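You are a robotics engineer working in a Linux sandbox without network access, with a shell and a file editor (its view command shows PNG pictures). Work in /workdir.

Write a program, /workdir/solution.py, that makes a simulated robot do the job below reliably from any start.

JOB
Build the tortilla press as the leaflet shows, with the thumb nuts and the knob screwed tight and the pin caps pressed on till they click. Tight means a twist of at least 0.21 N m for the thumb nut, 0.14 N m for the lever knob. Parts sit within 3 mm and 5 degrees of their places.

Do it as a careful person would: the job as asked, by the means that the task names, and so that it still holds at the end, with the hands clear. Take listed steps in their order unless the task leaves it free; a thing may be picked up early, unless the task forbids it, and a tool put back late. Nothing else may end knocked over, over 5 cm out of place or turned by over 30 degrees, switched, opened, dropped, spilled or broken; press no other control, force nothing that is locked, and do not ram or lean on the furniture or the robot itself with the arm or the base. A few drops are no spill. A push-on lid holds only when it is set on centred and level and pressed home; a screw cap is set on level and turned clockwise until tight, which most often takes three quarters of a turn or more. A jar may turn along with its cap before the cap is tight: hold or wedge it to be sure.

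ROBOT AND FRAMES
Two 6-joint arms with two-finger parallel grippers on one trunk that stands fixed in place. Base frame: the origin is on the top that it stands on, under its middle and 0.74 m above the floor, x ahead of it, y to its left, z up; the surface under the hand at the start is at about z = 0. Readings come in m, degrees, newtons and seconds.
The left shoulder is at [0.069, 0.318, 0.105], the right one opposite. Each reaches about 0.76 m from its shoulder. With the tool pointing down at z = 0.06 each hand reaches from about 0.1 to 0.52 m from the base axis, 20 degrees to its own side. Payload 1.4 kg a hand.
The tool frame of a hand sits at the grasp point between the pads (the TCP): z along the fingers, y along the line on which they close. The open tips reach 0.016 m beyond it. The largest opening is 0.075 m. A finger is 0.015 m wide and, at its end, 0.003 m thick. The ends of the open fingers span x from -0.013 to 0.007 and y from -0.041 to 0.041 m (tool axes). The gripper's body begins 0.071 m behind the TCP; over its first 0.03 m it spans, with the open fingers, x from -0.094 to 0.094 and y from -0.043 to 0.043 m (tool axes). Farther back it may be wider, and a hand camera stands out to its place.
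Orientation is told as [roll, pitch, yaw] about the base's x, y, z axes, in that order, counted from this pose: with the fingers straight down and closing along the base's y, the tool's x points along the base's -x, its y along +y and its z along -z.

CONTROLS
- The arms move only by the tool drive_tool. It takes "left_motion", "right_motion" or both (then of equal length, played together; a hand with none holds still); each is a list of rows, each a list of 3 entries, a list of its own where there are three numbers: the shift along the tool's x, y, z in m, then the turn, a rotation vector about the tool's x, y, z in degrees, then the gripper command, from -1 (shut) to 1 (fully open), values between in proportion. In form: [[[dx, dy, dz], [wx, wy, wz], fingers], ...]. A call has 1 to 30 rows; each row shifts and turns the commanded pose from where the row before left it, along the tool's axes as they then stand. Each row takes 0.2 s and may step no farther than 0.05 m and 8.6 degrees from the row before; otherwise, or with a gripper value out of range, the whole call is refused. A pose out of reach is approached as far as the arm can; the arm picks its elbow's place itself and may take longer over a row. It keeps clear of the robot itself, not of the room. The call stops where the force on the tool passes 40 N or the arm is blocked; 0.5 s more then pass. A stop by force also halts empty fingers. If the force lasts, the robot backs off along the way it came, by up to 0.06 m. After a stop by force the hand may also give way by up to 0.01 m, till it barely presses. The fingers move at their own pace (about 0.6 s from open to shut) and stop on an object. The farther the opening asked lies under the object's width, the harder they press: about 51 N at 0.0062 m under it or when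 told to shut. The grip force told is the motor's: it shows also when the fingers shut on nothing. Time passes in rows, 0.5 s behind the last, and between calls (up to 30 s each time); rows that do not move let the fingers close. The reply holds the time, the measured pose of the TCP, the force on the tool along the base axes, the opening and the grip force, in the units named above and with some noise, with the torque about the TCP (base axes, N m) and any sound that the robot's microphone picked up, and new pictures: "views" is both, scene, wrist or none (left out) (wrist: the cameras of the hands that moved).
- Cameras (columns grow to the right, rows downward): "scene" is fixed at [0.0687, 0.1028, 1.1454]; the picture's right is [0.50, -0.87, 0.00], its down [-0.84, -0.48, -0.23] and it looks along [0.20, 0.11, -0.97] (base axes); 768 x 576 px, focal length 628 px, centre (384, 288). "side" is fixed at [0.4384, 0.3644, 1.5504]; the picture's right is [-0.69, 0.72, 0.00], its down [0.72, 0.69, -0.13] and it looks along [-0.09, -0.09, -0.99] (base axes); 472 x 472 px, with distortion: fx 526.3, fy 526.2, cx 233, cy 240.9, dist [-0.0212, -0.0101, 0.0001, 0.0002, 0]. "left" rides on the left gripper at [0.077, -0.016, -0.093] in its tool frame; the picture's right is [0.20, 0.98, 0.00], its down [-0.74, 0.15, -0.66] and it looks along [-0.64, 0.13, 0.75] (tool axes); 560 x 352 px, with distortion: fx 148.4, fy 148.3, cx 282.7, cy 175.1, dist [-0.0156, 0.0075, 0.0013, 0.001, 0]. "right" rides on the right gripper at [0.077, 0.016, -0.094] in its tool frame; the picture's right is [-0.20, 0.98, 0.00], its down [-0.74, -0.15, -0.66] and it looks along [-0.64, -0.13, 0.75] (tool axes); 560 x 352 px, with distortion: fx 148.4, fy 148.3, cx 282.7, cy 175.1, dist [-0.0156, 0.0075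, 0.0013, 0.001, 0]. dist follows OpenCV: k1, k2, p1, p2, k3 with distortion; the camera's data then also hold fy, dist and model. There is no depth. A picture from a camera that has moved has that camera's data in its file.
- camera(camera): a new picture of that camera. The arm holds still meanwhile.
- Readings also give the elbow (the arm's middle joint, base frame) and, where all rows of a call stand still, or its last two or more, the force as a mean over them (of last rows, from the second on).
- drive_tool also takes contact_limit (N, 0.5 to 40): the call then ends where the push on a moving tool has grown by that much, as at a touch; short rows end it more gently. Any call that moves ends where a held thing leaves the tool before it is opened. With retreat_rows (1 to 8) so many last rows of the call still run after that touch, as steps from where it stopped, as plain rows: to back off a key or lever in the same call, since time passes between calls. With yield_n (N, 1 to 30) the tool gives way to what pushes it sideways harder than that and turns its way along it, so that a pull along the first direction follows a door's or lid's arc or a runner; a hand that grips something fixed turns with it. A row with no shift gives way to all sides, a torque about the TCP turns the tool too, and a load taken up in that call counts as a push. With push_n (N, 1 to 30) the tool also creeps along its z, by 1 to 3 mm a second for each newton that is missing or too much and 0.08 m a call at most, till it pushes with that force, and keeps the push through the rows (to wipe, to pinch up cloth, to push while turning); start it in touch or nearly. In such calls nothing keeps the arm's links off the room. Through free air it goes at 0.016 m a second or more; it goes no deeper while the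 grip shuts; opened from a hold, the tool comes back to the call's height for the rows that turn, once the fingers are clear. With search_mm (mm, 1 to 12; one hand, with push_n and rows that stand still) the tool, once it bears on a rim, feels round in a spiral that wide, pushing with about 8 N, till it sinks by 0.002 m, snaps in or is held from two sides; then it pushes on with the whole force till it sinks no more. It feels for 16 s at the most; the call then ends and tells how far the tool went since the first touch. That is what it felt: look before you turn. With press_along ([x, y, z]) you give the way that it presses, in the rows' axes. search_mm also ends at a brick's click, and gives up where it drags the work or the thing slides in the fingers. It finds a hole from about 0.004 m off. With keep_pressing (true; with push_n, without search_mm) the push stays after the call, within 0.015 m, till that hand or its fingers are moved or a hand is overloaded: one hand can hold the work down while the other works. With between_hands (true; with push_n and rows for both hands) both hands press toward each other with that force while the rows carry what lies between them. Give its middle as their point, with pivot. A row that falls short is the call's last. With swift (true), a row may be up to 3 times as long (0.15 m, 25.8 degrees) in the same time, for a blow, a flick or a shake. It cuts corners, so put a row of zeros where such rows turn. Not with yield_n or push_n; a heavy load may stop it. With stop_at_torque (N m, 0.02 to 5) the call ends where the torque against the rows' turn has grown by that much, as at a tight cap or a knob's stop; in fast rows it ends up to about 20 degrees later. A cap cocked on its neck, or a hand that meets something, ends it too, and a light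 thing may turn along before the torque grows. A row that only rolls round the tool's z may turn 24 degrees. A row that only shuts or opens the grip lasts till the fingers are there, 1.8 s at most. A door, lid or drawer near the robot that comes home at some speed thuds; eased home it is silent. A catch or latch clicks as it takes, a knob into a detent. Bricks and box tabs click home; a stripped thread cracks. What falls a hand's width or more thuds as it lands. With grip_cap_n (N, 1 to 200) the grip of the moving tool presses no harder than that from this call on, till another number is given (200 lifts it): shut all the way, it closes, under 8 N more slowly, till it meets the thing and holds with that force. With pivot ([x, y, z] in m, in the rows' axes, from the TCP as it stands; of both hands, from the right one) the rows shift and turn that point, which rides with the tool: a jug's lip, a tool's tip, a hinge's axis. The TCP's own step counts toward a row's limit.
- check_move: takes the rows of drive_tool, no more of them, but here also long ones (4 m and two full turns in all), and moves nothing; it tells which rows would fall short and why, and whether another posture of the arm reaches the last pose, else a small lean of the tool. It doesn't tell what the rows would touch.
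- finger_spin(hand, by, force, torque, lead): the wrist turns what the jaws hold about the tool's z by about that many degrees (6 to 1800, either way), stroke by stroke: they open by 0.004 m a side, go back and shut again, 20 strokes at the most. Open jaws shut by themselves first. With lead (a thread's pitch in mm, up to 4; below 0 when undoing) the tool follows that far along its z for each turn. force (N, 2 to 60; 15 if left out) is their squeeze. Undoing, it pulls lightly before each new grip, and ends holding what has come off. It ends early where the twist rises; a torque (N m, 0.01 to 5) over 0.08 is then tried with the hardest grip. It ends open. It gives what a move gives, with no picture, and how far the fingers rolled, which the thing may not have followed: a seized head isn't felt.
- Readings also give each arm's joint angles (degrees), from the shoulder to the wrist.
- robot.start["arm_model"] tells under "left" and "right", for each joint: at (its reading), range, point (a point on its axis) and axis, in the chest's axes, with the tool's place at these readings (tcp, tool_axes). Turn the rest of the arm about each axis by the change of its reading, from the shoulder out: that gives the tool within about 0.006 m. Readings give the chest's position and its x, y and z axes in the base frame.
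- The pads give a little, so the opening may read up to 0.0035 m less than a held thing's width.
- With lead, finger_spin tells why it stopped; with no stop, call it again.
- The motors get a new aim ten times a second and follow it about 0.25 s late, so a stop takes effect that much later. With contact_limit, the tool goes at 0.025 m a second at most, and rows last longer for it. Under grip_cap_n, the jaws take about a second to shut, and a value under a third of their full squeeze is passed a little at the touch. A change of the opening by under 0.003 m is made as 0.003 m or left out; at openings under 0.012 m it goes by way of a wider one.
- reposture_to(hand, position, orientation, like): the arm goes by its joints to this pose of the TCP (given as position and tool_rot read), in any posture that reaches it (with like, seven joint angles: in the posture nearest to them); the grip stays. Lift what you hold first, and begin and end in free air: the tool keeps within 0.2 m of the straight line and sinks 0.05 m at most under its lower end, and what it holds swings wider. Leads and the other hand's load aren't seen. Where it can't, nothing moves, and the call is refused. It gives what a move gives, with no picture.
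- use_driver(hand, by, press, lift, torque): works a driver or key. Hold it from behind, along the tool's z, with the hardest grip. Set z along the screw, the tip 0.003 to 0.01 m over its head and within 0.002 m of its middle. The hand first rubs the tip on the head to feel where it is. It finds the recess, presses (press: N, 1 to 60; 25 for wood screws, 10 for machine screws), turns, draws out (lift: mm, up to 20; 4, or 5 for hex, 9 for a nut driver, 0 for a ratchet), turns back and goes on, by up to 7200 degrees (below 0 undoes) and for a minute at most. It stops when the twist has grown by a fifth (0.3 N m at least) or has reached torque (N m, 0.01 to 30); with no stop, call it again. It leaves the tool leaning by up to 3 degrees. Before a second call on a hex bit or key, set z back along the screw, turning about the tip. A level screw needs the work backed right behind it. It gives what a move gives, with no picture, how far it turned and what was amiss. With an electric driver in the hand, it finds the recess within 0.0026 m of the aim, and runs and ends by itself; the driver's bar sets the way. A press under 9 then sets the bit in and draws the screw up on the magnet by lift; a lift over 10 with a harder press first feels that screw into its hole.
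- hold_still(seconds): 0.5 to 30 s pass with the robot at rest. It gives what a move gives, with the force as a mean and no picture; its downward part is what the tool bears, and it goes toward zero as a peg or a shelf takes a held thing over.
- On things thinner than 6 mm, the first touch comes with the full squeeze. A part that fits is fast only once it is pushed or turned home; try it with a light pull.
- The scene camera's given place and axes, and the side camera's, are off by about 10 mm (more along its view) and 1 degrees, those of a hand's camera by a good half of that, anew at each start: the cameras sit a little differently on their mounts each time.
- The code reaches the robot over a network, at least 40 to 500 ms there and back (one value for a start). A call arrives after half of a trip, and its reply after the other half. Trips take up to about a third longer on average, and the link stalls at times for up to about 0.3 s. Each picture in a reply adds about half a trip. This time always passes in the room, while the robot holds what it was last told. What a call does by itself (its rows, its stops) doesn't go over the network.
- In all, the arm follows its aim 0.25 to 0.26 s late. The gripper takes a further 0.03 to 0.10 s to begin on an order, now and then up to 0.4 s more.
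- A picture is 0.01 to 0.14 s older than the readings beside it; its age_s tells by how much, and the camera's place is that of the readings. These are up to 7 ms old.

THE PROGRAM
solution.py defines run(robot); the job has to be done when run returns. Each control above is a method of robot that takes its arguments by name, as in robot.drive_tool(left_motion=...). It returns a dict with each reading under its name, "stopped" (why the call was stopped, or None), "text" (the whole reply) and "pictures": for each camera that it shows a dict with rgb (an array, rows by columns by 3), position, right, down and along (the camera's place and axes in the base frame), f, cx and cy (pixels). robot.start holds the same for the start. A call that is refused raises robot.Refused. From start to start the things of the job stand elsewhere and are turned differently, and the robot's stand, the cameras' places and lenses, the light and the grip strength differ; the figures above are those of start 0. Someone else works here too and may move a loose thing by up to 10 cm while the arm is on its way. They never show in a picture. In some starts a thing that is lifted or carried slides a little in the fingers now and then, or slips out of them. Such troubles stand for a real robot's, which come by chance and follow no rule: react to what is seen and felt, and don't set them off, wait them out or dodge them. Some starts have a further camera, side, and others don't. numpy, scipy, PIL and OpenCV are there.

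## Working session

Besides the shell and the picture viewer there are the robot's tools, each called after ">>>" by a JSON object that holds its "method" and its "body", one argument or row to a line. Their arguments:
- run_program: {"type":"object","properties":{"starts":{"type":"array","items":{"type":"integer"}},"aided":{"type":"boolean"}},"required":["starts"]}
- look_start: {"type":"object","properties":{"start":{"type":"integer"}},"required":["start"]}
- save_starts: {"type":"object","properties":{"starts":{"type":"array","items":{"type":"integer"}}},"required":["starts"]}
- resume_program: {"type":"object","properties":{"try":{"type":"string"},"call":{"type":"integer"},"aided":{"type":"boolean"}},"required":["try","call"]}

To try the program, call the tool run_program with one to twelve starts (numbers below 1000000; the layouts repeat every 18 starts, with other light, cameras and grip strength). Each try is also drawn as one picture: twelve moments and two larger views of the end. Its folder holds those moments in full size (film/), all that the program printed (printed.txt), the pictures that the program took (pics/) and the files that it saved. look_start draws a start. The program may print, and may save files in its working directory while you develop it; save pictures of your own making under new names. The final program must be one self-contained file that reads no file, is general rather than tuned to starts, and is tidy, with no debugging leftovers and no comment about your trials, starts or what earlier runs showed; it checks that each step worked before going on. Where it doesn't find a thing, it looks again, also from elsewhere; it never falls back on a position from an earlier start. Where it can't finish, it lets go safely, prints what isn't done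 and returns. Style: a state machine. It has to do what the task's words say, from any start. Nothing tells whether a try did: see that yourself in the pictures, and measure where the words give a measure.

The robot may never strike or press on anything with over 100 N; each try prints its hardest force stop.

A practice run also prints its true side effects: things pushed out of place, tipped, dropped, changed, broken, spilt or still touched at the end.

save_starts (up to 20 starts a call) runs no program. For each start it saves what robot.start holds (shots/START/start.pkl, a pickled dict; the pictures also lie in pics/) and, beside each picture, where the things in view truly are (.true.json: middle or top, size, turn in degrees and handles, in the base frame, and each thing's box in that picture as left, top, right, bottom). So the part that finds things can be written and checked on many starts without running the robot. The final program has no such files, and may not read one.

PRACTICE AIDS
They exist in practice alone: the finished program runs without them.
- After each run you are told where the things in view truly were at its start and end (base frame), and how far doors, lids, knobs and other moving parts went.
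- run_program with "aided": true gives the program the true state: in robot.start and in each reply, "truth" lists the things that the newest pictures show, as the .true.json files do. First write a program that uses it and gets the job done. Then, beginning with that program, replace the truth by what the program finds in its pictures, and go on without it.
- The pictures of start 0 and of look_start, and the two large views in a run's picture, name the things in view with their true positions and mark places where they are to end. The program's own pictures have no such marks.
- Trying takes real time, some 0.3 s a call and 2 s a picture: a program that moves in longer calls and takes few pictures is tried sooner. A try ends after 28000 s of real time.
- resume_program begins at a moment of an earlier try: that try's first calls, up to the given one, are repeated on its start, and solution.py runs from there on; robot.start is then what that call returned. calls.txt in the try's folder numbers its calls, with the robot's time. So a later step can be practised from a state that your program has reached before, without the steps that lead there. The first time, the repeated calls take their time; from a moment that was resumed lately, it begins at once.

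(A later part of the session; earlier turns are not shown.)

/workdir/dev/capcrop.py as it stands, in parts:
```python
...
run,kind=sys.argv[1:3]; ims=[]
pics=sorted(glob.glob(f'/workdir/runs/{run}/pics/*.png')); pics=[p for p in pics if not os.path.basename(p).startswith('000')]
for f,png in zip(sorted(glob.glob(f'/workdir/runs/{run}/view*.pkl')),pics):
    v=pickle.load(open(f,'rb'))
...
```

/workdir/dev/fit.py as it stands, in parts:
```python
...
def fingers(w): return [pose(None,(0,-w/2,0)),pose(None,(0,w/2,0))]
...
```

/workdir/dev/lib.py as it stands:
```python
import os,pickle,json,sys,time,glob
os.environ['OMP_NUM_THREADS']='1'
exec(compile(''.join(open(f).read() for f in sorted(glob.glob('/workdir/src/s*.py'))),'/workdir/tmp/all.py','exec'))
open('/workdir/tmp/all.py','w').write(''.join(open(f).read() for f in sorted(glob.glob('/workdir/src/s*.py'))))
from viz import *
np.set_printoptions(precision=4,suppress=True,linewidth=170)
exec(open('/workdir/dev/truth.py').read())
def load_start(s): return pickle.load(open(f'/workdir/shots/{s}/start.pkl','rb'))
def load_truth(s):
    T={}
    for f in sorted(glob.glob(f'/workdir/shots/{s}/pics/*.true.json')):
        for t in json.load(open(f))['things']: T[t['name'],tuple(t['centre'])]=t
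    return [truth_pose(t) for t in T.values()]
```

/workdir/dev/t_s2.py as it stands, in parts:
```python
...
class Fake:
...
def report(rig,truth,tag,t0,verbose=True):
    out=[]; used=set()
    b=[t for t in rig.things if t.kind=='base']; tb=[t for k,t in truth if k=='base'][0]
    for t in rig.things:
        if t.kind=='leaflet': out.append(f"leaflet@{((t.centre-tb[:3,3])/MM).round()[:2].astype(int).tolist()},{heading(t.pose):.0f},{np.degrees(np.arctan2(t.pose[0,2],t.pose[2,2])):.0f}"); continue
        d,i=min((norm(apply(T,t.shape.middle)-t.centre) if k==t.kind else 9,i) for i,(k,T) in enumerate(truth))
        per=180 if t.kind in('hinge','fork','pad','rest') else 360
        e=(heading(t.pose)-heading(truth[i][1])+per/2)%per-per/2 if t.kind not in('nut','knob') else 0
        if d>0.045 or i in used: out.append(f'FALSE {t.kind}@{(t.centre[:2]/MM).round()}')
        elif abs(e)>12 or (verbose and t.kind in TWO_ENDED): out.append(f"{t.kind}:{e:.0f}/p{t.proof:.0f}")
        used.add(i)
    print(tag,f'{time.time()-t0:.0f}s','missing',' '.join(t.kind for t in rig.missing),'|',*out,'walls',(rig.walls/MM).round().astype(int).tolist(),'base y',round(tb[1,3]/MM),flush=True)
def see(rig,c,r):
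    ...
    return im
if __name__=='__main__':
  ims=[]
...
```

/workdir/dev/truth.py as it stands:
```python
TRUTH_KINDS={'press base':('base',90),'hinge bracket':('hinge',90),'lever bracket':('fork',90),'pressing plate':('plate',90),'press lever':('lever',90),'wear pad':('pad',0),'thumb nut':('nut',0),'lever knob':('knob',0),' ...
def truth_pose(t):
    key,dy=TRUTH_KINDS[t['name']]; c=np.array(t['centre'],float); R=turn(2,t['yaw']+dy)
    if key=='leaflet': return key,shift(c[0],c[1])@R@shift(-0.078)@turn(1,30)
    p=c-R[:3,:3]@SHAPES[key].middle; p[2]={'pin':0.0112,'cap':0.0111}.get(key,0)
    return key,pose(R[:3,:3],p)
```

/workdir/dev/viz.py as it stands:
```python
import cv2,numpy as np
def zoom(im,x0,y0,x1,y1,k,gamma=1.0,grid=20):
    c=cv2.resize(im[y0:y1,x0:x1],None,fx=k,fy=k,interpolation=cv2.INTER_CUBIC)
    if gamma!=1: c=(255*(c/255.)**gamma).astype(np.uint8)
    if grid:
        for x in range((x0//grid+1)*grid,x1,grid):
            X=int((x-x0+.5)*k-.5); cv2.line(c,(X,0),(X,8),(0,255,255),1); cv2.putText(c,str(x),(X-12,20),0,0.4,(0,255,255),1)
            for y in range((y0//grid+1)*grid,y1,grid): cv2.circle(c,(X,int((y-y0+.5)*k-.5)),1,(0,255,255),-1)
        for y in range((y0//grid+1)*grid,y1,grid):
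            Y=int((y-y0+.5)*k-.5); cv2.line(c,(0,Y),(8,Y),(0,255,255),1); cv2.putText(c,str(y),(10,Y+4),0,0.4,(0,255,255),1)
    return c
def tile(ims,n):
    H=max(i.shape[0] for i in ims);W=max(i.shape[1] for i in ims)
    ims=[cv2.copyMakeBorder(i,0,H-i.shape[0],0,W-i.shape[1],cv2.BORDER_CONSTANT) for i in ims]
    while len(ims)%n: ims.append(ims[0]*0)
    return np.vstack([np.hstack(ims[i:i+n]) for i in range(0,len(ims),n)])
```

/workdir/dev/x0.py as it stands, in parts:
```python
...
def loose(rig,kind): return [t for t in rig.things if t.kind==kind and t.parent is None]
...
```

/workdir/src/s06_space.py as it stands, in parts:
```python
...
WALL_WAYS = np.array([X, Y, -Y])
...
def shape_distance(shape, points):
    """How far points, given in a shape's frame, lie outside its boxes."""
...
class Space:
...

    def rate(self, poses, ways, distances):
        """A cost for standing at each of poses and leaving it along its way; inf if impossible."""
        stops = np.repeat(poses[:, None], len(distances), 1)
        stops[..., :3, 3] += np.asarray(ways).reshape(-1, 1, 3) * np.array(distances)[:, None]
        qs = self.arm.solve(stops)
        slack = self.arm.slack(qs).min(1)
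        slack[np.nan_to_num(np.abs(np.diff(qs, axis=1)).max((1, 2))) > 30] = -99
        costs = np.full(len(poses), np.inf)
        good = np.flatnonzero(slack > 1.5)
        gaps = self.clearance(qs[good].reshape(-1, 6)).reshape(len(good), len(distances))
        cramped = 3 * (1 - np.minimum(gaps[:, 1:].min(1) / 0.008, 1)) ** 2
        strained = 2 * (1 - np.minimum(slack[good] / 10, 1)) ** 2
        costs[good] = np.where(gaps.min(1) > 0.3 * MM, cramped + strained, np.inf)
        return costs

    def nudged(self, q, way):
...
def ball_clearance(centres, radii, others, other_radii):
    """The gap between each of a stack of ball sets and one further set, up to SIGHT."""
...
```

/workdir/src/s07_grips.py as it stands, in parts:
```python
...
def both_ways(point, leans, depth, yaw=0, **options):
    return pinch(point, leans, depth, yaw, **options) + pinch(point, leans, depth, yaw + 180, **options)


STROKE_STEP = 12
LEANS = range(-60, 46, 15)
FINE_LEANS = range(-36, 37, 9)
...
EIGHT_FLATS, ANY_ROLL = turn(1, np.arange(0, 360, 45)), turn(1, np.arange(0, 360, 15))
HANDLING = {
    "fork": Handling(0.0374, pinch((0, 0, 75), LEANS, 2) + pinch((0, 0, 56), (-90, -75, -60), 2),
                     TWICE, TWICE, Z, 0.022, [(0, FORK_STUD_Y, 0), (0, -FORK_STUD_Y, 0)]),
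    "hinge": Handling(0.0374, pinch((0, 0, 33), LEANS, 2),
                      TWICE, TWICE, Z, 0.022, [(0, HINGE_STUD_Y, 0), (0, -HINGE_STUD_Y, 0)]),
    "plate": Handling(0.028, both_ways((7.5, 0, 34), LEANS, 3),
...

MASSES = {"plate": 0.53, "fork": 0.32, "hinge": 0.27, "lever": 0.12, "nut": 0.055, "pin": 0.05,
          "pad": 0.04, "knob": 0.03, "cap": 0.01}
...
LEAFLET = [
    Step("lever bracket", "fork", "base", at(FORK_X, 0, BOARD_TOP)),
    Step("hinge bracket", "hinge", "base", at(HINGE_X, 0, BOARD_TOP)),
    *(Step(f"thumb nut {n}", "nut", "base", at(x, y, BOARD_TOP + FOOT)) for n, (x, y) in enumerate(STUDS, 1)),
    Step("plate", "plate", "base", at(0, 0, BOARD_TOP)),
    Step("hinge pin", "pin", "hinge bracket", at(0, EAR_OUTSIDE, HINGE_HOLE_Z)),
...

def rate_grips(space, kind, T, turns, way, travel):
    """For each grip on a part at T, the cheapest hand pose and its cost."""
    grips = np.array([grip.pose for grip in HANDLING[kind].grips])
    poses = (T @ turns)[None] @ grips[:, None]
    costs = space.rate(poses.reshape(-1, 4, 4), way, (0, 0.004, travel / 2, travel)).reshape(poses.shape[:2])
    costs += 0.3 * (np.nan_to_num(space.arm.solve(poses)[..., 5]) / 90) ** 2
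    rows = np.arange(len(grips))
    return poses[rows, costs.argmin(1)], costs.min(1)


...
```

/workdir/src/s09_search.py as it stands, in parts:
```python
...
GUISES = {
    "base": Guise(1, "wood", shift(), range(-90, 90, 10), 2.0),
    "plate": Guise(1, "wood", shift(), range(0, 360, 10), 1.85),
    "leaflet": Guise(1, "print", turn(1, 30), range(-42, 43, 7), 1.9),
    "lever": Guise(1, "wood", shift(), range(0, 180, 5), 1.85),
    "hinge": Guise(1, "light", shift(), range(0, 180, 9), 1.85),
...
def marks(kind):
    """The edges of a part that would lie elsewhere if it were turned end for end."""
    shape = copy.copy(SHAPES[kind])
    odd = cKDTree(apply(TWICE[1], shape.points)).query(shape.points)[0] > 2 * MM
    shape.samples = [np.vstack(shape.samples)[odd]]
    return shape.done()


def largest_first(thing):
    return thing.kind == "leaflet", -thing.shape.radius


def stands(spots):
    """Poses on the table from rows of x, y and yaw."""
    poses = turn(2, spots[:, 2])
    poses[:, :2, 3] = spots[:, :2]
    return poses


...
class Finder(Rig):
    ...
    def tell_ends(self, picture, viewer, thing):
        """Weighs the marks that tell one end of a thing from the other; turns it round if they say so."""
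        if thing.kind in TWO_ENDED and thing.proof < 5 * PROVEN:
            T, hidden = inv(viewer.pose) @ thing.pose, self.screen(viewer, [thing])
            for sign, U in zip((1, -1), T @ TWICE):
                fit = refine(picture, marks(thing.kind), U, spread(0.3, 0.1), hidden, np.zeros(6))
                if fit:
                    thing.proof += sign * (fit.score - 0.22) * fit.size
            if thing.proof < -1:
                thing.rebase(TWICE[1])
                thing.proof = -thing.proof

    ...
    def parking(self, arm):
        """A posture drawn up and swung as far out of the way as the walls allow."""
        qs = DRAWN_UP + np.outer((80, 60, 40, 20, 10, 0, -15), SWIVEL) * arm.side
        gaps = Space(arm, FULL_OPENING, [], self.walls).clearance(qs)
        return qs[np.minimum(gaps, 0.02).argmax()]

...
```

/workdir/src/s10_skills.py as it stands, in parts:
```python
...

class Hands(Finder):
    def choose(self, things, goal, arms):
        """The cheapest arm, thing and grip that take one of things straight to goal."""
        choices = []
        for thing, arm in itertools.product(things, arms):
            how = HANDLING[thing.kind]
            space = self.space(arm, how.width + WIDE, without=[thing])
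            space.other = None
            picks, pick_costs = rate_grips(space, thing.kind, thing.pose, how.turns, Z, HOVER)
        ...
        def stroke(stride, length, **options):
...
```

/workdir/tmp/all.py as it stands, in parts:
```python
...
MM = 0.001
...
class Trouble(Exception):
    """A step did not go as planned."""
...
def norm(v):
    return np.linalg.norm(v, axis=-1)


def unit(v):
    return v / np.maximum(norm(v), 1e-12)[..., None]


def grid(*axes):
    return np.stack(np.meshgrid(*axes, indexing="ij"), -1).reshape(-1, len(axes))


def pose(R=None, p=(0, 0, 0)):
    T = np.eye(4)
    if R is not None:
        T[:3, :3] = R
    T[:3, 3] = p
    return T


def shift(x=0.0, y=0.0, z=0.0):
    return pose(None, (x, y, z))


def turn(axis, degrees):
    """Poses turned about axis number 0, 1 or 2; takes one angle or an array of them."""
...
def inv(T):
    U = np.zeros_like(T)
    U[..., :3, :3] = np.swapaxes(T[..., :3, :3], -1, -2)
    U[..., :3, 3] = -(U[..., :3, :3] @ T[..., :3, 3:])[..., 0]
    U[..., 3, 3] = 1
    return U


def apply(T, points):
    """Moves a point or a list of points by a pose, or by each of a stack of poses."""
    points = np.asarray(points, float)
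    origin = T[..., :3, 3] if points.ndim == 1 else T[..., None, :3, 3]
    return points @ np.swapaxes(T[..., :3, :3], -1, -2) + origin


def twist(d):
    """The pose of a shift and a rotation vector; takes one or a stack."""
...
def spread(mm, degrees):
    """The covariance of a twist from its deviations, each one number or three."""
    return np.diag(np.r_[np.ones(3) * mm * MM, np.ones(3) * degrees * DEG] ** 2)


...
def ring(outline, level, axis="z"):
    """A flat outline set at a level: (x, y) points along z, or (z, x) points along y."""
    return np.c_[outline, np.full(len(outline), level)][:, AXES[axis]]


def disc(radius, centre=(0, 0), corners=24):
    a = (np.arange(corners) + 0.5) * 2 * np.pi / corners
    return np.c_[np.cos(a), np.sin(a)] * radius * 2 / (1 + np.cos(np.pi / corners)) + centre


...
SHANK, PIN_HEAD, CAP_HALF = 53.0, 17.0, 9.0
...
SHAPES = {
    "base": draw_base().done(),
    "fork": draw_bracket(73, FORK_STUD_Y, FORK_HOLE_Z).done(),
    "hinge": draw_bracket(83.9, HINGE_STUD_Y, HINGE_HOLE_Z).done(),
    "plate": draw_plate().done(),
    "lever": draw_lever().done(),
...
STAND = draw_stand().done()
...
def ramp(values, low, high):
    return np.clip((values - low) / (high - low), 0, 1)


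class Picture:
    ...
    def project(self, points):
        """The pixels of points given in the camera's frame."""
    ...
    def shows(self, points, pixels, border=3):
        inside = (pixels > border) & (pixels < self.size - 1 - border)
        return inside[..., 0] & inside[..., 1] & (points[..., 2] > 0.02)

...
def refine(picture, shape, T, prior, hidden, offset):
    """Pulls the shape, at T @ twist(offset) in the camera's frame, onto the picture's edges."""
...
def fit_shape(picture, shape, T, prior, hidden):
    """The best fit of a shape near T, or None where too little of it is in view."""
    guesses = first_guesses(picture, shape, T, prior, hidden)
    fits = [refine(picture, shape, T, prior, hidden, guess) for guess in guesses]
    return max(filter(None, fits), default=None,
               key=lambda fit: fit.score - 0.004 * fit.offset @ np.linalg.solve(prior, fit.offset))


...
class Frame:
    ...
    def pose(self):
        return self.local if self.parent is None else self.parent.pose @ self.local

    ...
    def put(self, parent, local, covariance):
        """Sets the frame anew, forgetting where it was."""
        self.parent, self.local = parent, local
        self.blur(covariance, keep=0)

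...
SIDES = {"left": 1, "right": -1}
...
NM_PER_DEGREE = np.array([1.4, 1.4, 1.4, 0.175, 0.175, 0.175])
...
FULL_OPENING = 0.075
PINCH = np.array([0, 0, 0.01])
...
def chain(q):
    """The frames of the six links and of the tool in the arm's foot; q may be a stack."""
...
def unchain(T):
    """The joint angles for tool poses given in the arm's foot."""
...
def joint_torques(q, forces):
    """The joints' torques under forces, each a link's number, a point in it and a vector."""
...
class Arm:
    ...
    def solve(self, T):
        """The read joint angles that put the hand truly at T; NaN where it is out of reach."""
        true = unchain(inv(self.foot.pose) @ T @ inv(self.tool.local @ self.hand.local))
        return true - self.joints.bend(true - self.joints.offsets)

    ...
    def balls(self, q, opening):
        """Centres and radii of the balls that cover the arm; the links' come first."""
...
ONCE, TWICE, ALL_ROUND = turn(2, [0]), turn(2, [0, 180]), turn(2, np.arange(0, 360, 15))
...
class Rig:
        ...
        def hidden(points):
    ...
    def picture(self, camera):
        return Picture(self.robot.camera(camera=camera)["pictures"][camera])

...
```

View /workdir/tmp/a.png

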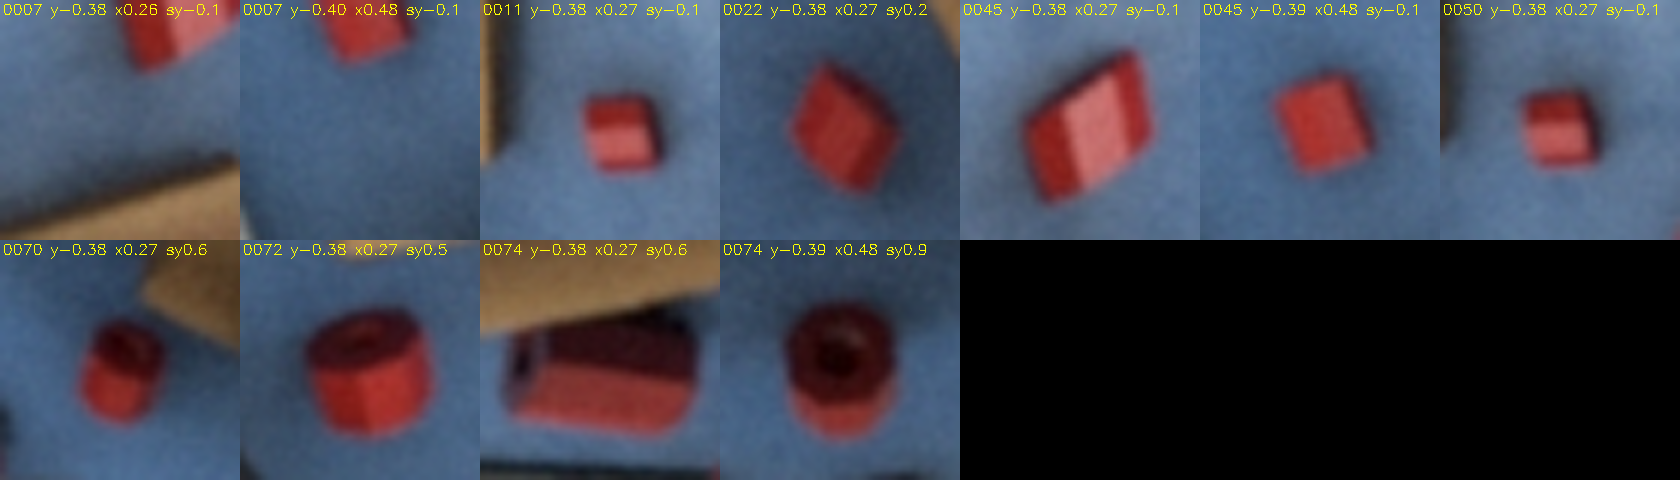

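```bash
cd /workdir/dev; export OMP_NUM_THREADS=1; cat > t_cap.py <<'E'
from lib import *
from t_s2 import Fake
rows=[]; ims={True:[],False:[]}
def face(p,U,end):
    inner=np.vstack([disc(r,corners=n) for r,n in((0.8,4),(2.3,10),(3.8,16))]); outer=np.vstack([disc(r,corners=16) for r in(6.8,8)])
    vals=[]
    for d in(inner,outer):
        u=p.project(apply(U,ring(d,end*CAP_HALF,'y')*MM)).astype(np.float32); vals.append(cv2.remap(p.rgb[...,0].astype(np.float32),u[None],None,cv2.INTER_LINEAR)[0])
    A=np.c_[outer,np.ones(len(outer))]; c=np.linalg.lstsq(A,vals[1],rcond=None)[0]
    return np.sqrt(np.mean((vals[0]-np.c_[inner,np.ones(len(inner))]@c)**2)),np.std(vals[1]-A@c),vals[1].mean()
for run in sorted(glob.glob('/workdir/runs/030_*'))+sorted(glob.glob('/workdir/runs/031_*')):
    pics=[p for p in sorted(glob.glob(f'{run}/pics/*.png')) if not os.path.basename(p).startswith('000')]
    files=sorted(glob.glob(f'{run}/view*.pkl')); last=pickle.load(open(files[-1],'rb'))['things']
    for f,png in zip(files,pics):
        v=pickle.load(open(f,'rb'))
        if v['camera'] not in SIDES: continue
        rgb=np.ascontiguousarray(cv2.imread(png)[...,::-1]); p=Picture(dict(v['data'],rgb=rgb)); C=v['arms'][v['camera']][2]
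        for k,T,_ in last:
            if k!='cap': continue
            if T[1,1]<0: T=T@TWICE[1]
            U=inv(C)@T; c=U[:3,3]
            if not(p.shows(c,p.project(c),20) and norm(c)<0.3): continue
            fit=fit_shape(p,SHAPES['cap'],U,spread((3,3,1),(0.1,0.1,2)),lambda x:np.zeros(len(x),bool))
            if not fit or fit.score<0.25: continue
            U=U@twist(fit.offset); s=unit(inv(U)[:3,3])
            if abs(s[1])>0.3:
                a,b,m=face(p,U,np.sign(s[1])); rows.append((s[1]>0,abs(s[1]),norm(c),a,b,m))
                x,y=p.project(U[:3,3]).astype(int); im=cv2.resize(rgb[max(y-18,0):y+18,max(x-18,0):x+18,::-1],(144,144),interpolation=cv2.INTER_CUBIC); cv2.putText(im,f'{abs(s[1]):.1f} {a:.1f}/{b:.1f}',(2,14),0,0.5,(0,255,255),1); ims[s[1]>0].append(im)
for m in(True,False): print('mouth' if m else 'closed',[tuple(np.round(r[1:],2).tolist()) for r in sorted(rows) if r[0]==m][-14:])
cv2.imwrite('/workdir/tmp/a.png',np.vstack([tile((ims[m]+[ims[m][0]*0]*30)[:24],12) for m in(True,False)]))
E
python t_cap.py
```

```text
mouth [(0.7, 0.23, 23.89, 2.83, 59.07), (0.71, 0.2, 10.4, 1.8, 31.45), (0.77, 0.25, 43.53, 17.31, 80.17), (0.79, 0.23, 21.15, 2.68, 53.5), (0.8, 0.24, 12.28, 1.94, 46.1), (0.81, 0.25, 27.73, 2.34, 72.73), (0.82, 0.15, 33.38, 1.66, 59.53), (0.87, 0.19, 19.58, 22.65, 54.8), (0.88, 0.19, 24.86, 20.65, 90.49), (0.89, 0.19, 41.24, 23.84, 83.97), (0.9, 0.2, 36.3, 15.72, 82.41), (0.91, 0.2, 23.77, 22.65, 63.71), (0.91, 0.19, 18.28, 2.3, 49.29), (0.92, 0.21, 20.05, 2.2, 47.15)]
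closed [(0.46, 0.24, 2.16, 3.18, 50.12), (0.54, 0.18, 2.91, 2.49, 57.71), (0.54, 0.19, 1.54, 2.22, 60.33), (0.66, 0.22, 1.15, 1.48, 57.68), (0.67, 0.19, 1.48, 1.84, 53.78), (0.67, 0.19, 2.92, 2.35, 58.98), (0.7, 0.2, 1.82, 1.79, 51.54), (0.7, 0.19, 1.81, 1.95, 59.26), (0.75, 0.19, 2.52, 1.79, 57.4), (0.76, 0.21, 2.86, 2.45, 65.82), (0.78, 0.15, 2.26, 1.89, 73.41), (0.82, 0.19, 2.52, 2.35, 63.38), (0.85, 0.27, 2.48, 2.06, 64.92), (0.88, 0.19, 3.05, 3.44, 55.54)]
```

View /workdir/tmp/a.png

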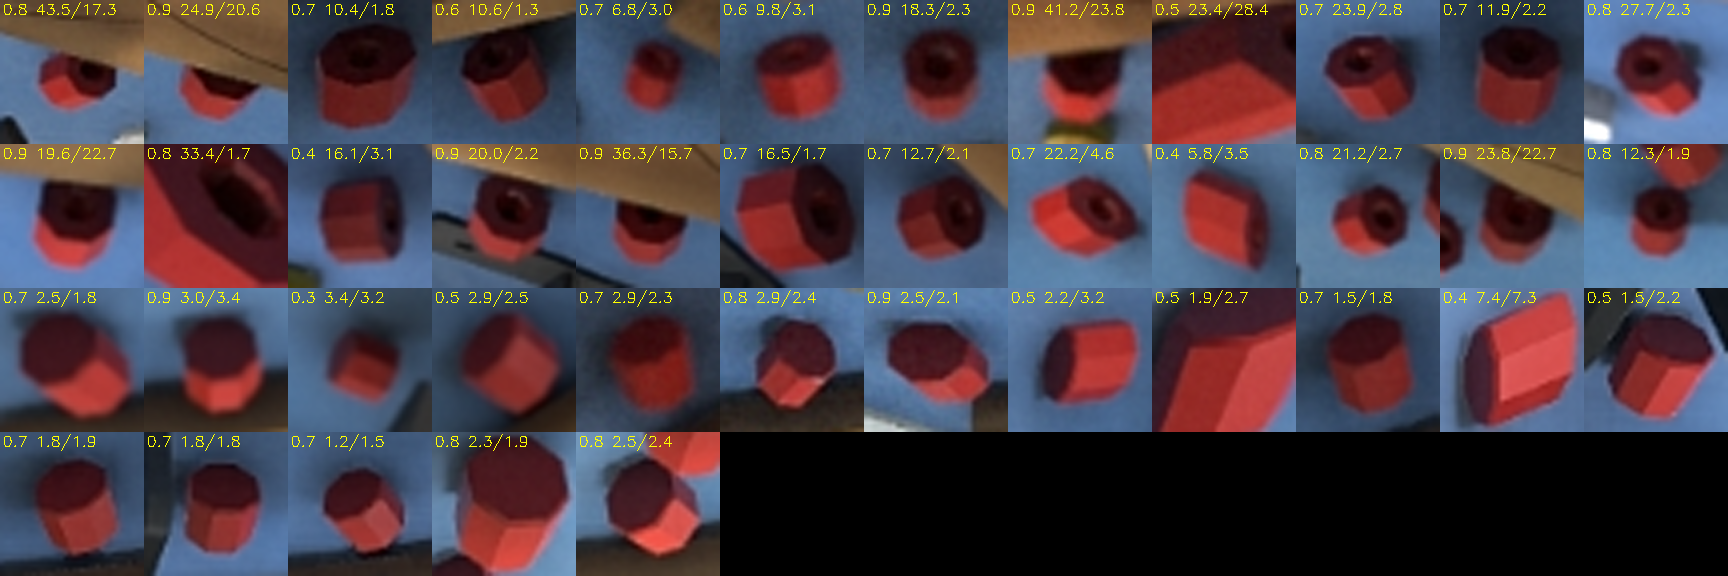

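```bash
cd /workdir; export OMP_NUM_THREADS=1; python - <<'E'
def sub(f,a,b):
    s=open(f).read(); assert a in s,(f,a); open(f,'w').write(s.replace(a,b))
def cut(f,a,b,new):
    s=open(f).read(); i=s.index(a); j=s.index(b,i) if b else len(s); open(f,'w').write(s[:i]+new+s[j:])
f='src/s09_search.py'
cut(f,'            for sign, U in zip((1, -1), T @ TWICE):','            if thing.proof < -1:','''            thing.proof += (mouth_proof if thing.kind == "cap" else marks_proof)(picture, thing.kind, T, hidden)
''')
sub(f,'''def largest_first(''','''def marks_proof(picture, kind, T, hidden):
    """How much better a part's marks meet the picture's edges at T than turned end for end."""
    fits = [refine(picture, marks(kind), U, spread(0.3, 0.1), hidden, np.zeros(6)) for U in T @ TWICE]
    return sum(sign * (fit.score - 0.22) * fit.size for sign, fit in zip((1, -1), fits) if fit)


def mouth_proof(picture, kind, T, hidden):
    """Whether a cap's end that faces the camera has a hole in it, or none, as it should at T."""
    facing = unit(inv(T)[:3, 3])[1]
    face = np.vstack([disc(radius, corners=16) for radius in (6.8, 8, 1.2, 2.5, 3.8)])
    points = apply(T, ring(face, np.sign(facing) * CAP_HALF, "y") * MM)
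    if abs(facing) < 0.5 or norm(T[:3, 3]) > 0.3 or hidden(points).any() or not picture.cells(points)[0].all():
        return 0.0
    values, plane = picture.rgb[picture.cells(points)][:, 0], np.c_[face, np.ones(len(face))]
    misses = values - plane @ np.linalg.lstsq(plane[:32], values[:32], rcond=None)[0]
    rim, middle = (np.sqrt(np.mean(some ** 2)) for some in (misses[:32], misses[32:]))
    return np.sign(facing) * np.clip(6 * (middle / (rim + 0.5) - 1.9), -5, 5) * (rim < 5)


def largest_first(''')
cut('src/s07_grips.py','def rate_grips(',None,'''def grip_poses(kind):
    return np.array([grip.pose for grip in HANDLING[kind].grips])


def grip_costs(kind):
    return np.array([grip.cost for grip in HANDLING[kind].grips])


''')
sub('src/s07_grips.py','''MASSES = {''','''SCREWED = ("nut", "knob")
HOLDS = {"pin": both_ways((0, 10.5, 0), range(-90, 91, 15), 10.5, yaw=90),
         "cap": both_ways((0, -2, 0), range(-90, 91, 15), 10.5, yaw=90)}

MASSES = {''')
sub('src/s07_grips.py','STROKE_STEP = 12\n','')
sub('src/s06_space.py','''        """A cost for standing at each of poses and leaving it along its way; inf if impossible."""
        stops = np.repeat(poses[:, None], len(distances), 1)
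        stops[..., :3, 3] += np.asarray(ways).reshape(-1, 1, 3) * np.array(distances)[:, None]
''','''        """A cost for standing at each of poses and leaving it along its way; inf if impossible."""
        distances = (0, 0.004, length / 2, length)
        stops = np.repeat(poses.reshape(-1, 1, 4, 4), len(distances), 1)
        stops[..., :3, 3] += np.reshape(ways, (-1, 1, 3)) * np.array(distances)[:, None]
''')
sub('src/s06_space.py','def rate(self, poses, ways, distances):','def rate(self, poses, ways, length):')
sub('src/s06_space.py','costs = np.full(len(poses), np.inf)','costs = np.full(len(stops), np.inf)')
sub('src/s06_space.py','''        strained = 2 * (1 - np.minimum(slack[good] / 10, 1)) ** 2
''','''        strained = 2 * (1 - np.minimum(slack[good] / 10, 1)) ** 2 + 0.3 * (qs[good, 0, 5] / 90) ** 2
''')
sub('src/s06_space.py','''cramped + strained, np.inf)
        return costs
''','''cramped + strained, np.inf)
        return costs.reshape(poses.shape[:-2])
''')
E
git -C /workdir status >/dev/null 2>&1 || (git init -q /workdir/src && echo init); mv src/s10_skills.py src/s11_skills.py
cat > src/s10_plan.py <<'E'
# ---------------------------------------------------------------------------------------------
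# Choosing hands, grips and places
# ---------------------------------------------------------------------------------------------

HOVER = 0.035
WIDE, NARROW = 0.014, 0.007
STROKE_STEP = 12
SNAP_FORCE = 18.0

# grip: the hand in the thing's frame. way: along which it leaves. place: where the thing goes.
Move = namedtuple("Move", "cost arm thing grip way place is_relay")
Strokes = namedtuple("Strokes", "cost arm axis grip sweep")
Options = namedtuple("Options", "poses ways costs")


def cheapest(poses, ways, costs):
    """Keeps the cheapest option in each row."""
    rows, best = np.arange(len(costs)), costs.argmin(1)
    return Options(poses[rows, best], np.broadcast_to(ways, costs.shape + (3,))[rows, best], costs[rows, best])


def yielding(arm, qs, way):
    """A cost for how far the aims must lie beyond the hand to press along way."""
    aims = qs + joint_torques(qs, [(6, PINCH, way * SNAP_FORCE)]) * (1 / NM_PER_DEGREE + arm.joints.sag)
    lead = norm((chain(aims)[-1] - chain(qs)[-1])[:, :3, 3])
    return 2 * (lead / 0.1) ** 2 + 5 * ramp(arm.slack(aims), 2, -4)


class Planner(Finder):
    def room(self, arm, opening, without, alone=False):
        """An empty hand's space with the other arm parked, or left out."""
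        space, other = self.space(arm, opening, without, carrying=False), self.other(arm)
        space.other = None if alone else other.balls(self.parking(other), FULL_OPENING)
        return space

    def rate_picks(self, arm, thing, T):
        """For each grip, the best way to take a thing lying at T: from above, or along the fingers."""
        how = HANDLING[thing.kind]
        space = self.room(arm, how.width + WIDE, [thing])
        poses = T @ how.turns @ grip_poses(thing.kind)[:, None]
        ways = np.concatenate([np.broadcast_to(Z, poses.shape[:2] + (3,)), -poses[..., :3, 2]], 1)
        poses = np.concatenate([poses, poses], 1)
        return cheapest(poses, ways, space.rate(poses, ways, HOVER) + 2 * (1 - ways[..., 2]) + 1e3 * (ways[..., 2] < 0.6))

    def rate_puts(self, arm, thing, T, pin=None):
        """For each grip, the best way to bring a thing to T; a cap needs the other hand on its pin."""
        how = HANDLING[thing.kind]
        poses, way = T @ how.seat_turns @ grip_poses(thing.kind)[:, None], T[:3, :3] @ how.way
        costs = self.room(arm, how.width + NARROW, [thing], pin).rate(poses, way, how.travel)
        if pin:
            good = np.isfinite(costs)
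            costs[good] += self.rate_pairs(arm, poses[good], pin)[1].min(0, initial=np.inf)
        return cheapest(poses, way, costs)

    def rate_holds(self, arm, thing):
        """The ways to take hold of a pin's head or a cap where it sits."""
        space = self.room(arm, HANDLING[thing.kind].width + WIDE, [thing], alone=True)
        poses = thing.pose @ ANY_ROLL @ np.array([grip.pose for grip in HOLDS[thing.kind]])[:, None]
        costs = space.rate(poses, -poses[..., :3, 2], HOVER)
        return poses[np.isfinite(costs)], costs[np.isfinite(costs)]

    def rate_pairs(self, arm, poses, pin):
        """The other hand's holds on a pin, and the cost of each with each of this hand's poses at the cap."""
        other, way = self.other(arm), pin.pose[:3, 1]
        if not len(poses) or arm.side * way[1] > 0:
            return [], np.zeros((0, len(poses)))
        holds, costs = self.rate_holds(other, pin)
        if not len(holds):
            return [], np.zeros((0, len(poses)))
        qs, other_qs = arm.solve(poses), other.solve(holds)
        balls, (others, radii) = arm.balls(qs, 0.03), other.balls(other_qs, 0.03)
        gaps = np.array([ball_clearance(*balls, centres, radii) for centres in others])
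        costs = (costs + yielding(other, other_qs, -way))[:, None] + yielding(arm, qs, way)
        return holds, np.where(gaps > 0.004, costs + 3 * ramp(gaps, 0.025, 0) ** 2, np.inf)

    def plan_move(self, things, T, pin=None):
        """The best move of one of things to T, or else to a place from which it can go on to T."""
        puts = {arm: self.rate_puts(arm, things[0], T, pin) for arm in self.arms}
        picks = {(thing, arm): self.rate_picks(arm, thing, thing.pose) for thing in things for arm in self.arms}
        move = min((self.join(arm, thing, picks[thing, arm], puts[arm]) for thing, arm in picks),
                   key=lambda move: move.cost)
        if move.cost > 6:
            for thing in things:
                relay = self.plan_relay(thing, {arm: picks[thing, arm] for arm in self.arms}, puts)
                move = relay if relay and relay.cost + 2 < move.cost else move
        if move.cost > 100:
            raise Trouble(f"no grip takes the {things[0].kind} to its place")
        return move

    def join(self, arm, thing, picks, puts):
        costs = picks.costs + puts.costs + grip_costs(thing.kind)
        i = costs.argmin()
        grip = inv(thing.pose) @ picks.poses[i]
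        return Move(costs[i], arm, thing, grip, picks.ways[i], puts.poses[i] @ inv(grip), False)

    def vacant_spots(self, thing):
        """Poses at which a thing could lie on the table, and how far from everything else."""
        cells = grid(np.arange(80) * 0.01, np.arange(-100, 100) * 0.01, [0.005])
        gaps = np.minimum((self.walls - cells @ WALL_WAYS.T).min(1), cells[:, 0])
        for shape, T in [(t.shape, t.pose) for t in self.things if t is not thing] + [(STAND, np.eye(4))]:
            for height in (0, 0.03):
                gaps = np.minimum(gaps, shape_distance(shape, apply(inv(T), cells + Z * height)))
        random = np.random.default_rng(len(self.belief.frames) + int(self.reply["t"]))
        spots = stands(random.uniform((0.05, -0.7, 0), (0.62, 0.7, 360), (12000, 3))) @ GUISES[thing.kind].lying
        body = grid(*(np.linspace(a, b, 2 + int((b - a) / 0.02)) for a, b in zip(thing.shape.low[:2], thing.shape.high)), [0])
        i, j = np.moveaxis(np.rint(apply(spots, body)[..., :2] / 0.01).astype(int), -1, 0)
        room = gaps.reshape(80, 200)[np.clip(i, 0, 79), np.clip(j + 100, 0, 199)].min(1)
        return spots[room > 0.015], room[room > 0.015]

    def plan_relay(self, thing, picks, puts):
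        """A move to a free place on the table, where some hand can take the thing anew."""
        spots, room = self.vacant_spots(thing)
        turns = HANDLING[thing.kind].turns
        poses = turns[turns[:, 2, 2] > 0.99][::1 + len(turns) // 12] @ grip_poses(thing.kind)[:, None]
        spots, room = (values[:300000 // poses[..., 0, 0].size] for values in (spots, room))
        first, second = [], []
        for arm in self.arms:
            into, tools = inv(arm.foot.pose), spots[:, None, None] @ poses
            slack = np.minimum(*(arm.slack(unchain(into @ shift(z=z) @ tools) - arm.joints.offsets) for z in (0, HOVER)))
            costs = 2 * ramp(slack.max(2), 12, 0) ** 2 + 1e3 * (slack.max(2) < 3) + grip_costs(thing.kind)
            first.append((costs + picks[arm].costs).min(1))
            second.append((costs + puts[arm].costs).min(1))
        extras = 2 * ramp(room, 0.045, 0.01) ** 2 + 2 * norm(spots[:, :3, 3] - thing.centre)
        hopes = np.min(first, 0) + np.min(second, 0) + extras
        best = None
        for i in np.argsort(hopes)[:25]:
            if hopes[i] > (best.cost - 0.7 if best else 100):
                break
            there = {arm: self.rate_picks(arm, thing, spots[i]) for arm in self.arms}
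            move = min((self.join(arm, thing, picks[arm], there[arm]) for arm in self.arms), key=lambda m: m.cost)
            cost = move.cost + extras[i] + min(self.join(arm, thing, there[arm], puts[arm]).cost for arm in self.arms)
            if cost < (best.cost if best else 100):
                best = move._replace(cost=cost, is_relay=True)
        return best

    def plan_strokes(self, thing, T):
        """The hand and grip that can turn a part at its seat T farthest in one stroke."""
        plans = []
        for arm in self.arms:
            axes, grips = T @ turn(2, -np.arange(0, 360, STROKE_STEP)), grip_poses(thing.kind)
            space = self.room(arm, HANDLING[thing.kind].width + WIDE, [thing])
            free = space.rate(axes @ grips[:, None], Z, 0.02) < 2.6
            runs = np.stack([np.roll(free, -k, 1) for k in range(len(axes))], -1).cumprod(-1).sum(-1)
            for grip, run, cost in zip(grips, runs, grip_costs(thing.kind)):
                sweep = min(run.max() - 1, 15) * STROKE_STEP
                if sweep > 0:
                    start = (run.argmax() + (run.max() - 1 - sweep // STROKE_STEP) // 2) % len(axes)
                    plans.append(Strokes(200 / sweep + cost, arm, axes[start], grip, sweep))
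        if not plans:
            raise Trouble(f"no hand can turn the {thing.kind}")
        return min(plans, key=lambda plan: plan.cost)


E
sed -i '/^HOVER = /d;/^WIDE, NARROW/d;/^Choice = /d' src/s11_skills.py; sed -i 's/class Hands(Finder)/class Hands(Planner)/' src/s11_skills.py
cat > dev/t_plan.py <<'E'
from t_s2 import *
def world(s):
    rig=Hands(Fake(load_start(s))); truth=load_truth(s); b=[T for k,T in truth if k=='base'][0]
    truth.append(('leaflet',shift(b[0,3]+0.175,b[1,3])@turn(1,30)))
    for k,T in truth:
        t=next((t for t in rig.missing if t.kind==k),None)
        if t: rig.missing.remove(t); t.put(None,T,spread(1,1)); rig.things.append(t)
    rig.walls=np.array([b[0,3]+0.35,b[1,3]+0.68,0.68-b[1,3]]); return rig
def lean(T): return np.degrees(np.arccos(-T[2,2]))
if __name__=='__main__':
  for s in map(int,sys.argv[1:]):
    rig=world(s); fitted={'base':next(t for t in rig.things if t.kind=='base')}; out=[]; t0=time.time()
    for st in LEAFLET:
        T=fitted[st.anchor].pose@st.seat; loose=[t for t in rig.things if t.kind==st.kind and t not in fitted.values()]
        pin=fitted[st.name[:-3]+'pin'] if st.kind=='cap' else None; o=st.kind+':'
        try:
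            for n in range(3):
                m=rig.plan_move(loose,T,pin); m.thing.local=m.place; o+=f"{'~' if m.is_relay else ''}{m.arm.name[0].upper()}{m.cost:.1f}"+('/' if m.way[2]<0.999 else '')
                if not m.is_relay: break
            th=m.thing
        except Trouble: o+='FAIL'; th=loose[0]; th.local=T
        fitted[st.name]=th
        if st.kind in SCREWED:
            try: p=rig.plan_strokes(th,T); o+=f"({p.arm.name[0]}{p.sweep}@{lean(p.grip):.0f})"
            except Trouble: o+='(NOTURN)'
        out.append(o)
    print(s,f'{time.time()-t0:.0f}s',*out,flush=True)
E
cd dev; (python t_plan.py 0 1 2 3 4 5 6 7 8 > ../tmp/o1.txt 2>&1 &  python t_plan.py 9 10 11 12 13 14 15 16 17 > ../tmp/o2.txt 2>&1; wait); cat ../tmp/o1.txt ../tmp/o2.txt
```

```text
0 6s fork:~R0.5L0.1 hinge:L0.2 nut:L0.0(l132@18) nut:L0.0(l144@18) nut:L0.0(l180@9) nut:L0.1(l180@9) plate:~L0.7L0.2 pin:L0.5 cap:R6.8 pad:L0.1 lever:L1.5 pin:L0.4 cap:R3.4 knob:L0.1(l132@30)
1 7s fork:R0.1 hinge:R0.1 nut:R0.0(r144@18) nut:R0.0(r144@18) nut:R0.1(r180@9) nut:R0.1/(r180@9) plate:~L1.2R0.0 pin:R0.3 cap:~R6.8L5.9 pad:R2.1 lever:~R2.1/R0.5 pin:R0.2 cap:R1.4 knob:R0.1(r144@30)
2 6s fork:L0.2 hinge:~L1.1/L0.2 nut:L0.1(l120@27) nut:L0.0(l156@18) nut:L0.0(l180@9) nut:R0.7(l144@18) plate:L0.2 pin:L0.6 cap:R5.9 pad:~R0.7L0.3 lever:L0.2 pin:L0.6 cap:R2.0 knob:~R1.1L0.4(l132@30)
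3 4s fork:L0.7 hinge:L0.3 nut:L0.1(l108@27) nut:L0.0(l156@18) nut:L0.0(l180@9) nut:R0.7(l180@9) plate:~L1.1L0.2 pin:L0.7 cap:R5.2 pad:L0.2 lever:R1.8 pin:L0.8 cap:R1.7 knob:L0.4(l144@30)
4 8s fork:R0.3 hinge:L0.1 nut:R0.0(r84@9) nut:L0.0(l132@9) nut:L0.0(l180@9) nut:R0.2(r132@27) plate:L2.0 pin:L0.8 cap:L6.5 pad:R0.3 lever:~R1.3R0.8 pin:L0.2 cap:~R2.4L2.2 knob:L0.4(l108@30)
5 5s fork:R0.1 hinge:L0.2 nut:R0.0(r108@0) nut:L0.0(l108@0) nut:L0.0(l180@9) nut:R1.1(r180@9) plate:~L1.3L0.9 pin:L1.0 cap:~R4.7L4.1 pad:~R1.5/R0.2 lever:R0.7 pin:R0.8 cap:R2.9 knob:R0.7(l108@30)
6 10s fork:R0.1 hinge:R0.5 nut:R0.0(r132@9) nut:L0.0(l84@9) nut:L0.2(l132@27) nut:R0.2(r180@9) plate:FAIL pin:L2.2 cap:~R5.0L4.7 pad:R0.2 lever:~R0.8R0.4 pin:L0.5 cap:~R2.1L1.7 knob:R0.4(r108@30)
7 4s fork:L0.2 hinge:L0.2 nut:L0.1(l108@27) nut:L0.0(l156@18) nut:L0.0(l180@9) nut:L0.2(l180@9) plate:~L0.6L0.2 pin:L0.4 cap:L5.7 pad:L0.9 lever:R3.1 pin:L0.3 cap:L4.6 knob:L0.2/(l132@30)
8 4s fork:L0.2 hinge:L0.3 nut:L0.0(l132@18) nut:L0.0(l156@18) nut:L0.0(l180@9) nut:L0.1/(l180@9) plate:~L3.3L0.1 pin:L0.3 cap:L5.9 pad:~R0.5L0.1 lever:~L4.1L0.6 pin:L0.3 cap:R4.7 knob:L0.1(l132@15)
9 5s fork:R0.7 hinge:L0.2 nut:R0.1(r84@9) nut:L0.0(l132@9) nut:L0.0(l180@9) nut:R0.4(l168@9) plate:L0.9 pin:L0.2 cap:L4.8 pad:L0.4 lever:R1.3 pin:L0.1 cap:~R2.3L2.0 knob:R1.0(l132@30)
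10 6s fork:R0.2 hinge:R0.1 nut:R0.0(r132@9) nut:L0.0(l84@9) nut:L0.2(l132@27) nut:R0.0(r180@9) plate:FAIL pin:L1.2 cap:R3.6 pad:R0.1 lever:R0.2 pin:L0.5 cap:~R2.1L1.9 knob:R0.4(r108@30)
11 4s fork:L1.1 hinge:L0.2 nut:L0.1(l120@27) nut:L0.0(l156@18) nut:L0.0(l180@9) nut:L0.4(l168@9) plate:L0.9 pin:L0.5 cap:R5.3 pad:L0.2 lever:R1.7 pin:L0.6 cap:R1.7 knob:L0.2(l132@30)
12 7s fork:R0.3 hinge:L1.3 nut:R0.0(r132@9) nut:L0.1(l108@0) nut:R0.2(l132@18) nut:R0.1(r180@9) plate:FAIL pin:L2.1 cap:~R4.9L4.5 pad:R0.1 lever:R3.6 pin:R1.0/ cap:R2.3 knob:R0.8(r120@30)
13 7s fork:R0.3 hinge:L0.3 nut:R0.0(r108@0) nut:L0.0(l132@9) nut:L0.5(l180@9) nut:FAIL(r180@9) plate:L0.1 pin:L0.6 cap:~R4.0L3.8 pad:R0.1 lever:R0.6 pin:L0.8 cap:R1.8 knob:R0.4(l132@30)
14 5s fork:L0.1 hinge:L0.3 nut:L0.1(l144@27) nut:L0.0(l156@18) nut:L0.1(l180@9) nut:L0.3(l180@9) plate:L0.6 pin:L0.3 cap:L5.3 pad:L0.1 lever:~R1.3/L0.2 pin:L0.3 cap:R3.2 knob:L0.1(l132@30)
15 7s fork:R0.4 hinge:~L5.1/L0.3 nut:R0.0(r132@9) nut:L0.0(l108@0) nut:L0.0(l180@9) nut:R0.0(r180@9) plate:L0.8 pin:L2.1 cap:~R3.9L3.8 pad:R0.2 lever:R0.3 pin:~L0.8L0.2 cap:~R1.8L1.7 knob:R0.4(r132@30)
16 5s fork:R0.3 hinge:R0.2 nut:R0.0(r132@9) nut:L0.0(l84@9) nut:R0.3/(r120@27) nut:R0.3/(r180@9) plate:FAIL pin:L2.1 cap:~R5.0L4.7 pad:R0.2 lever:R1.5 pin:R1.0/ cap:R2.4 knob:R0.4(r120@30)
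17 4s fork:L0.2 hinge:L0.1 nut:L0.0(l132@18) nut:L0.0(l156@18) nut:L0.1(l180@9) nut:L0.1/(l180@9) plate:~L1.3/L0.2 pin:L0.4 cap:R5.7 pad:L0.1 lever:L1.5 pin:L0.1 cap:L1.3 knob:L0.4(l132@30)bash: git: command not found
```

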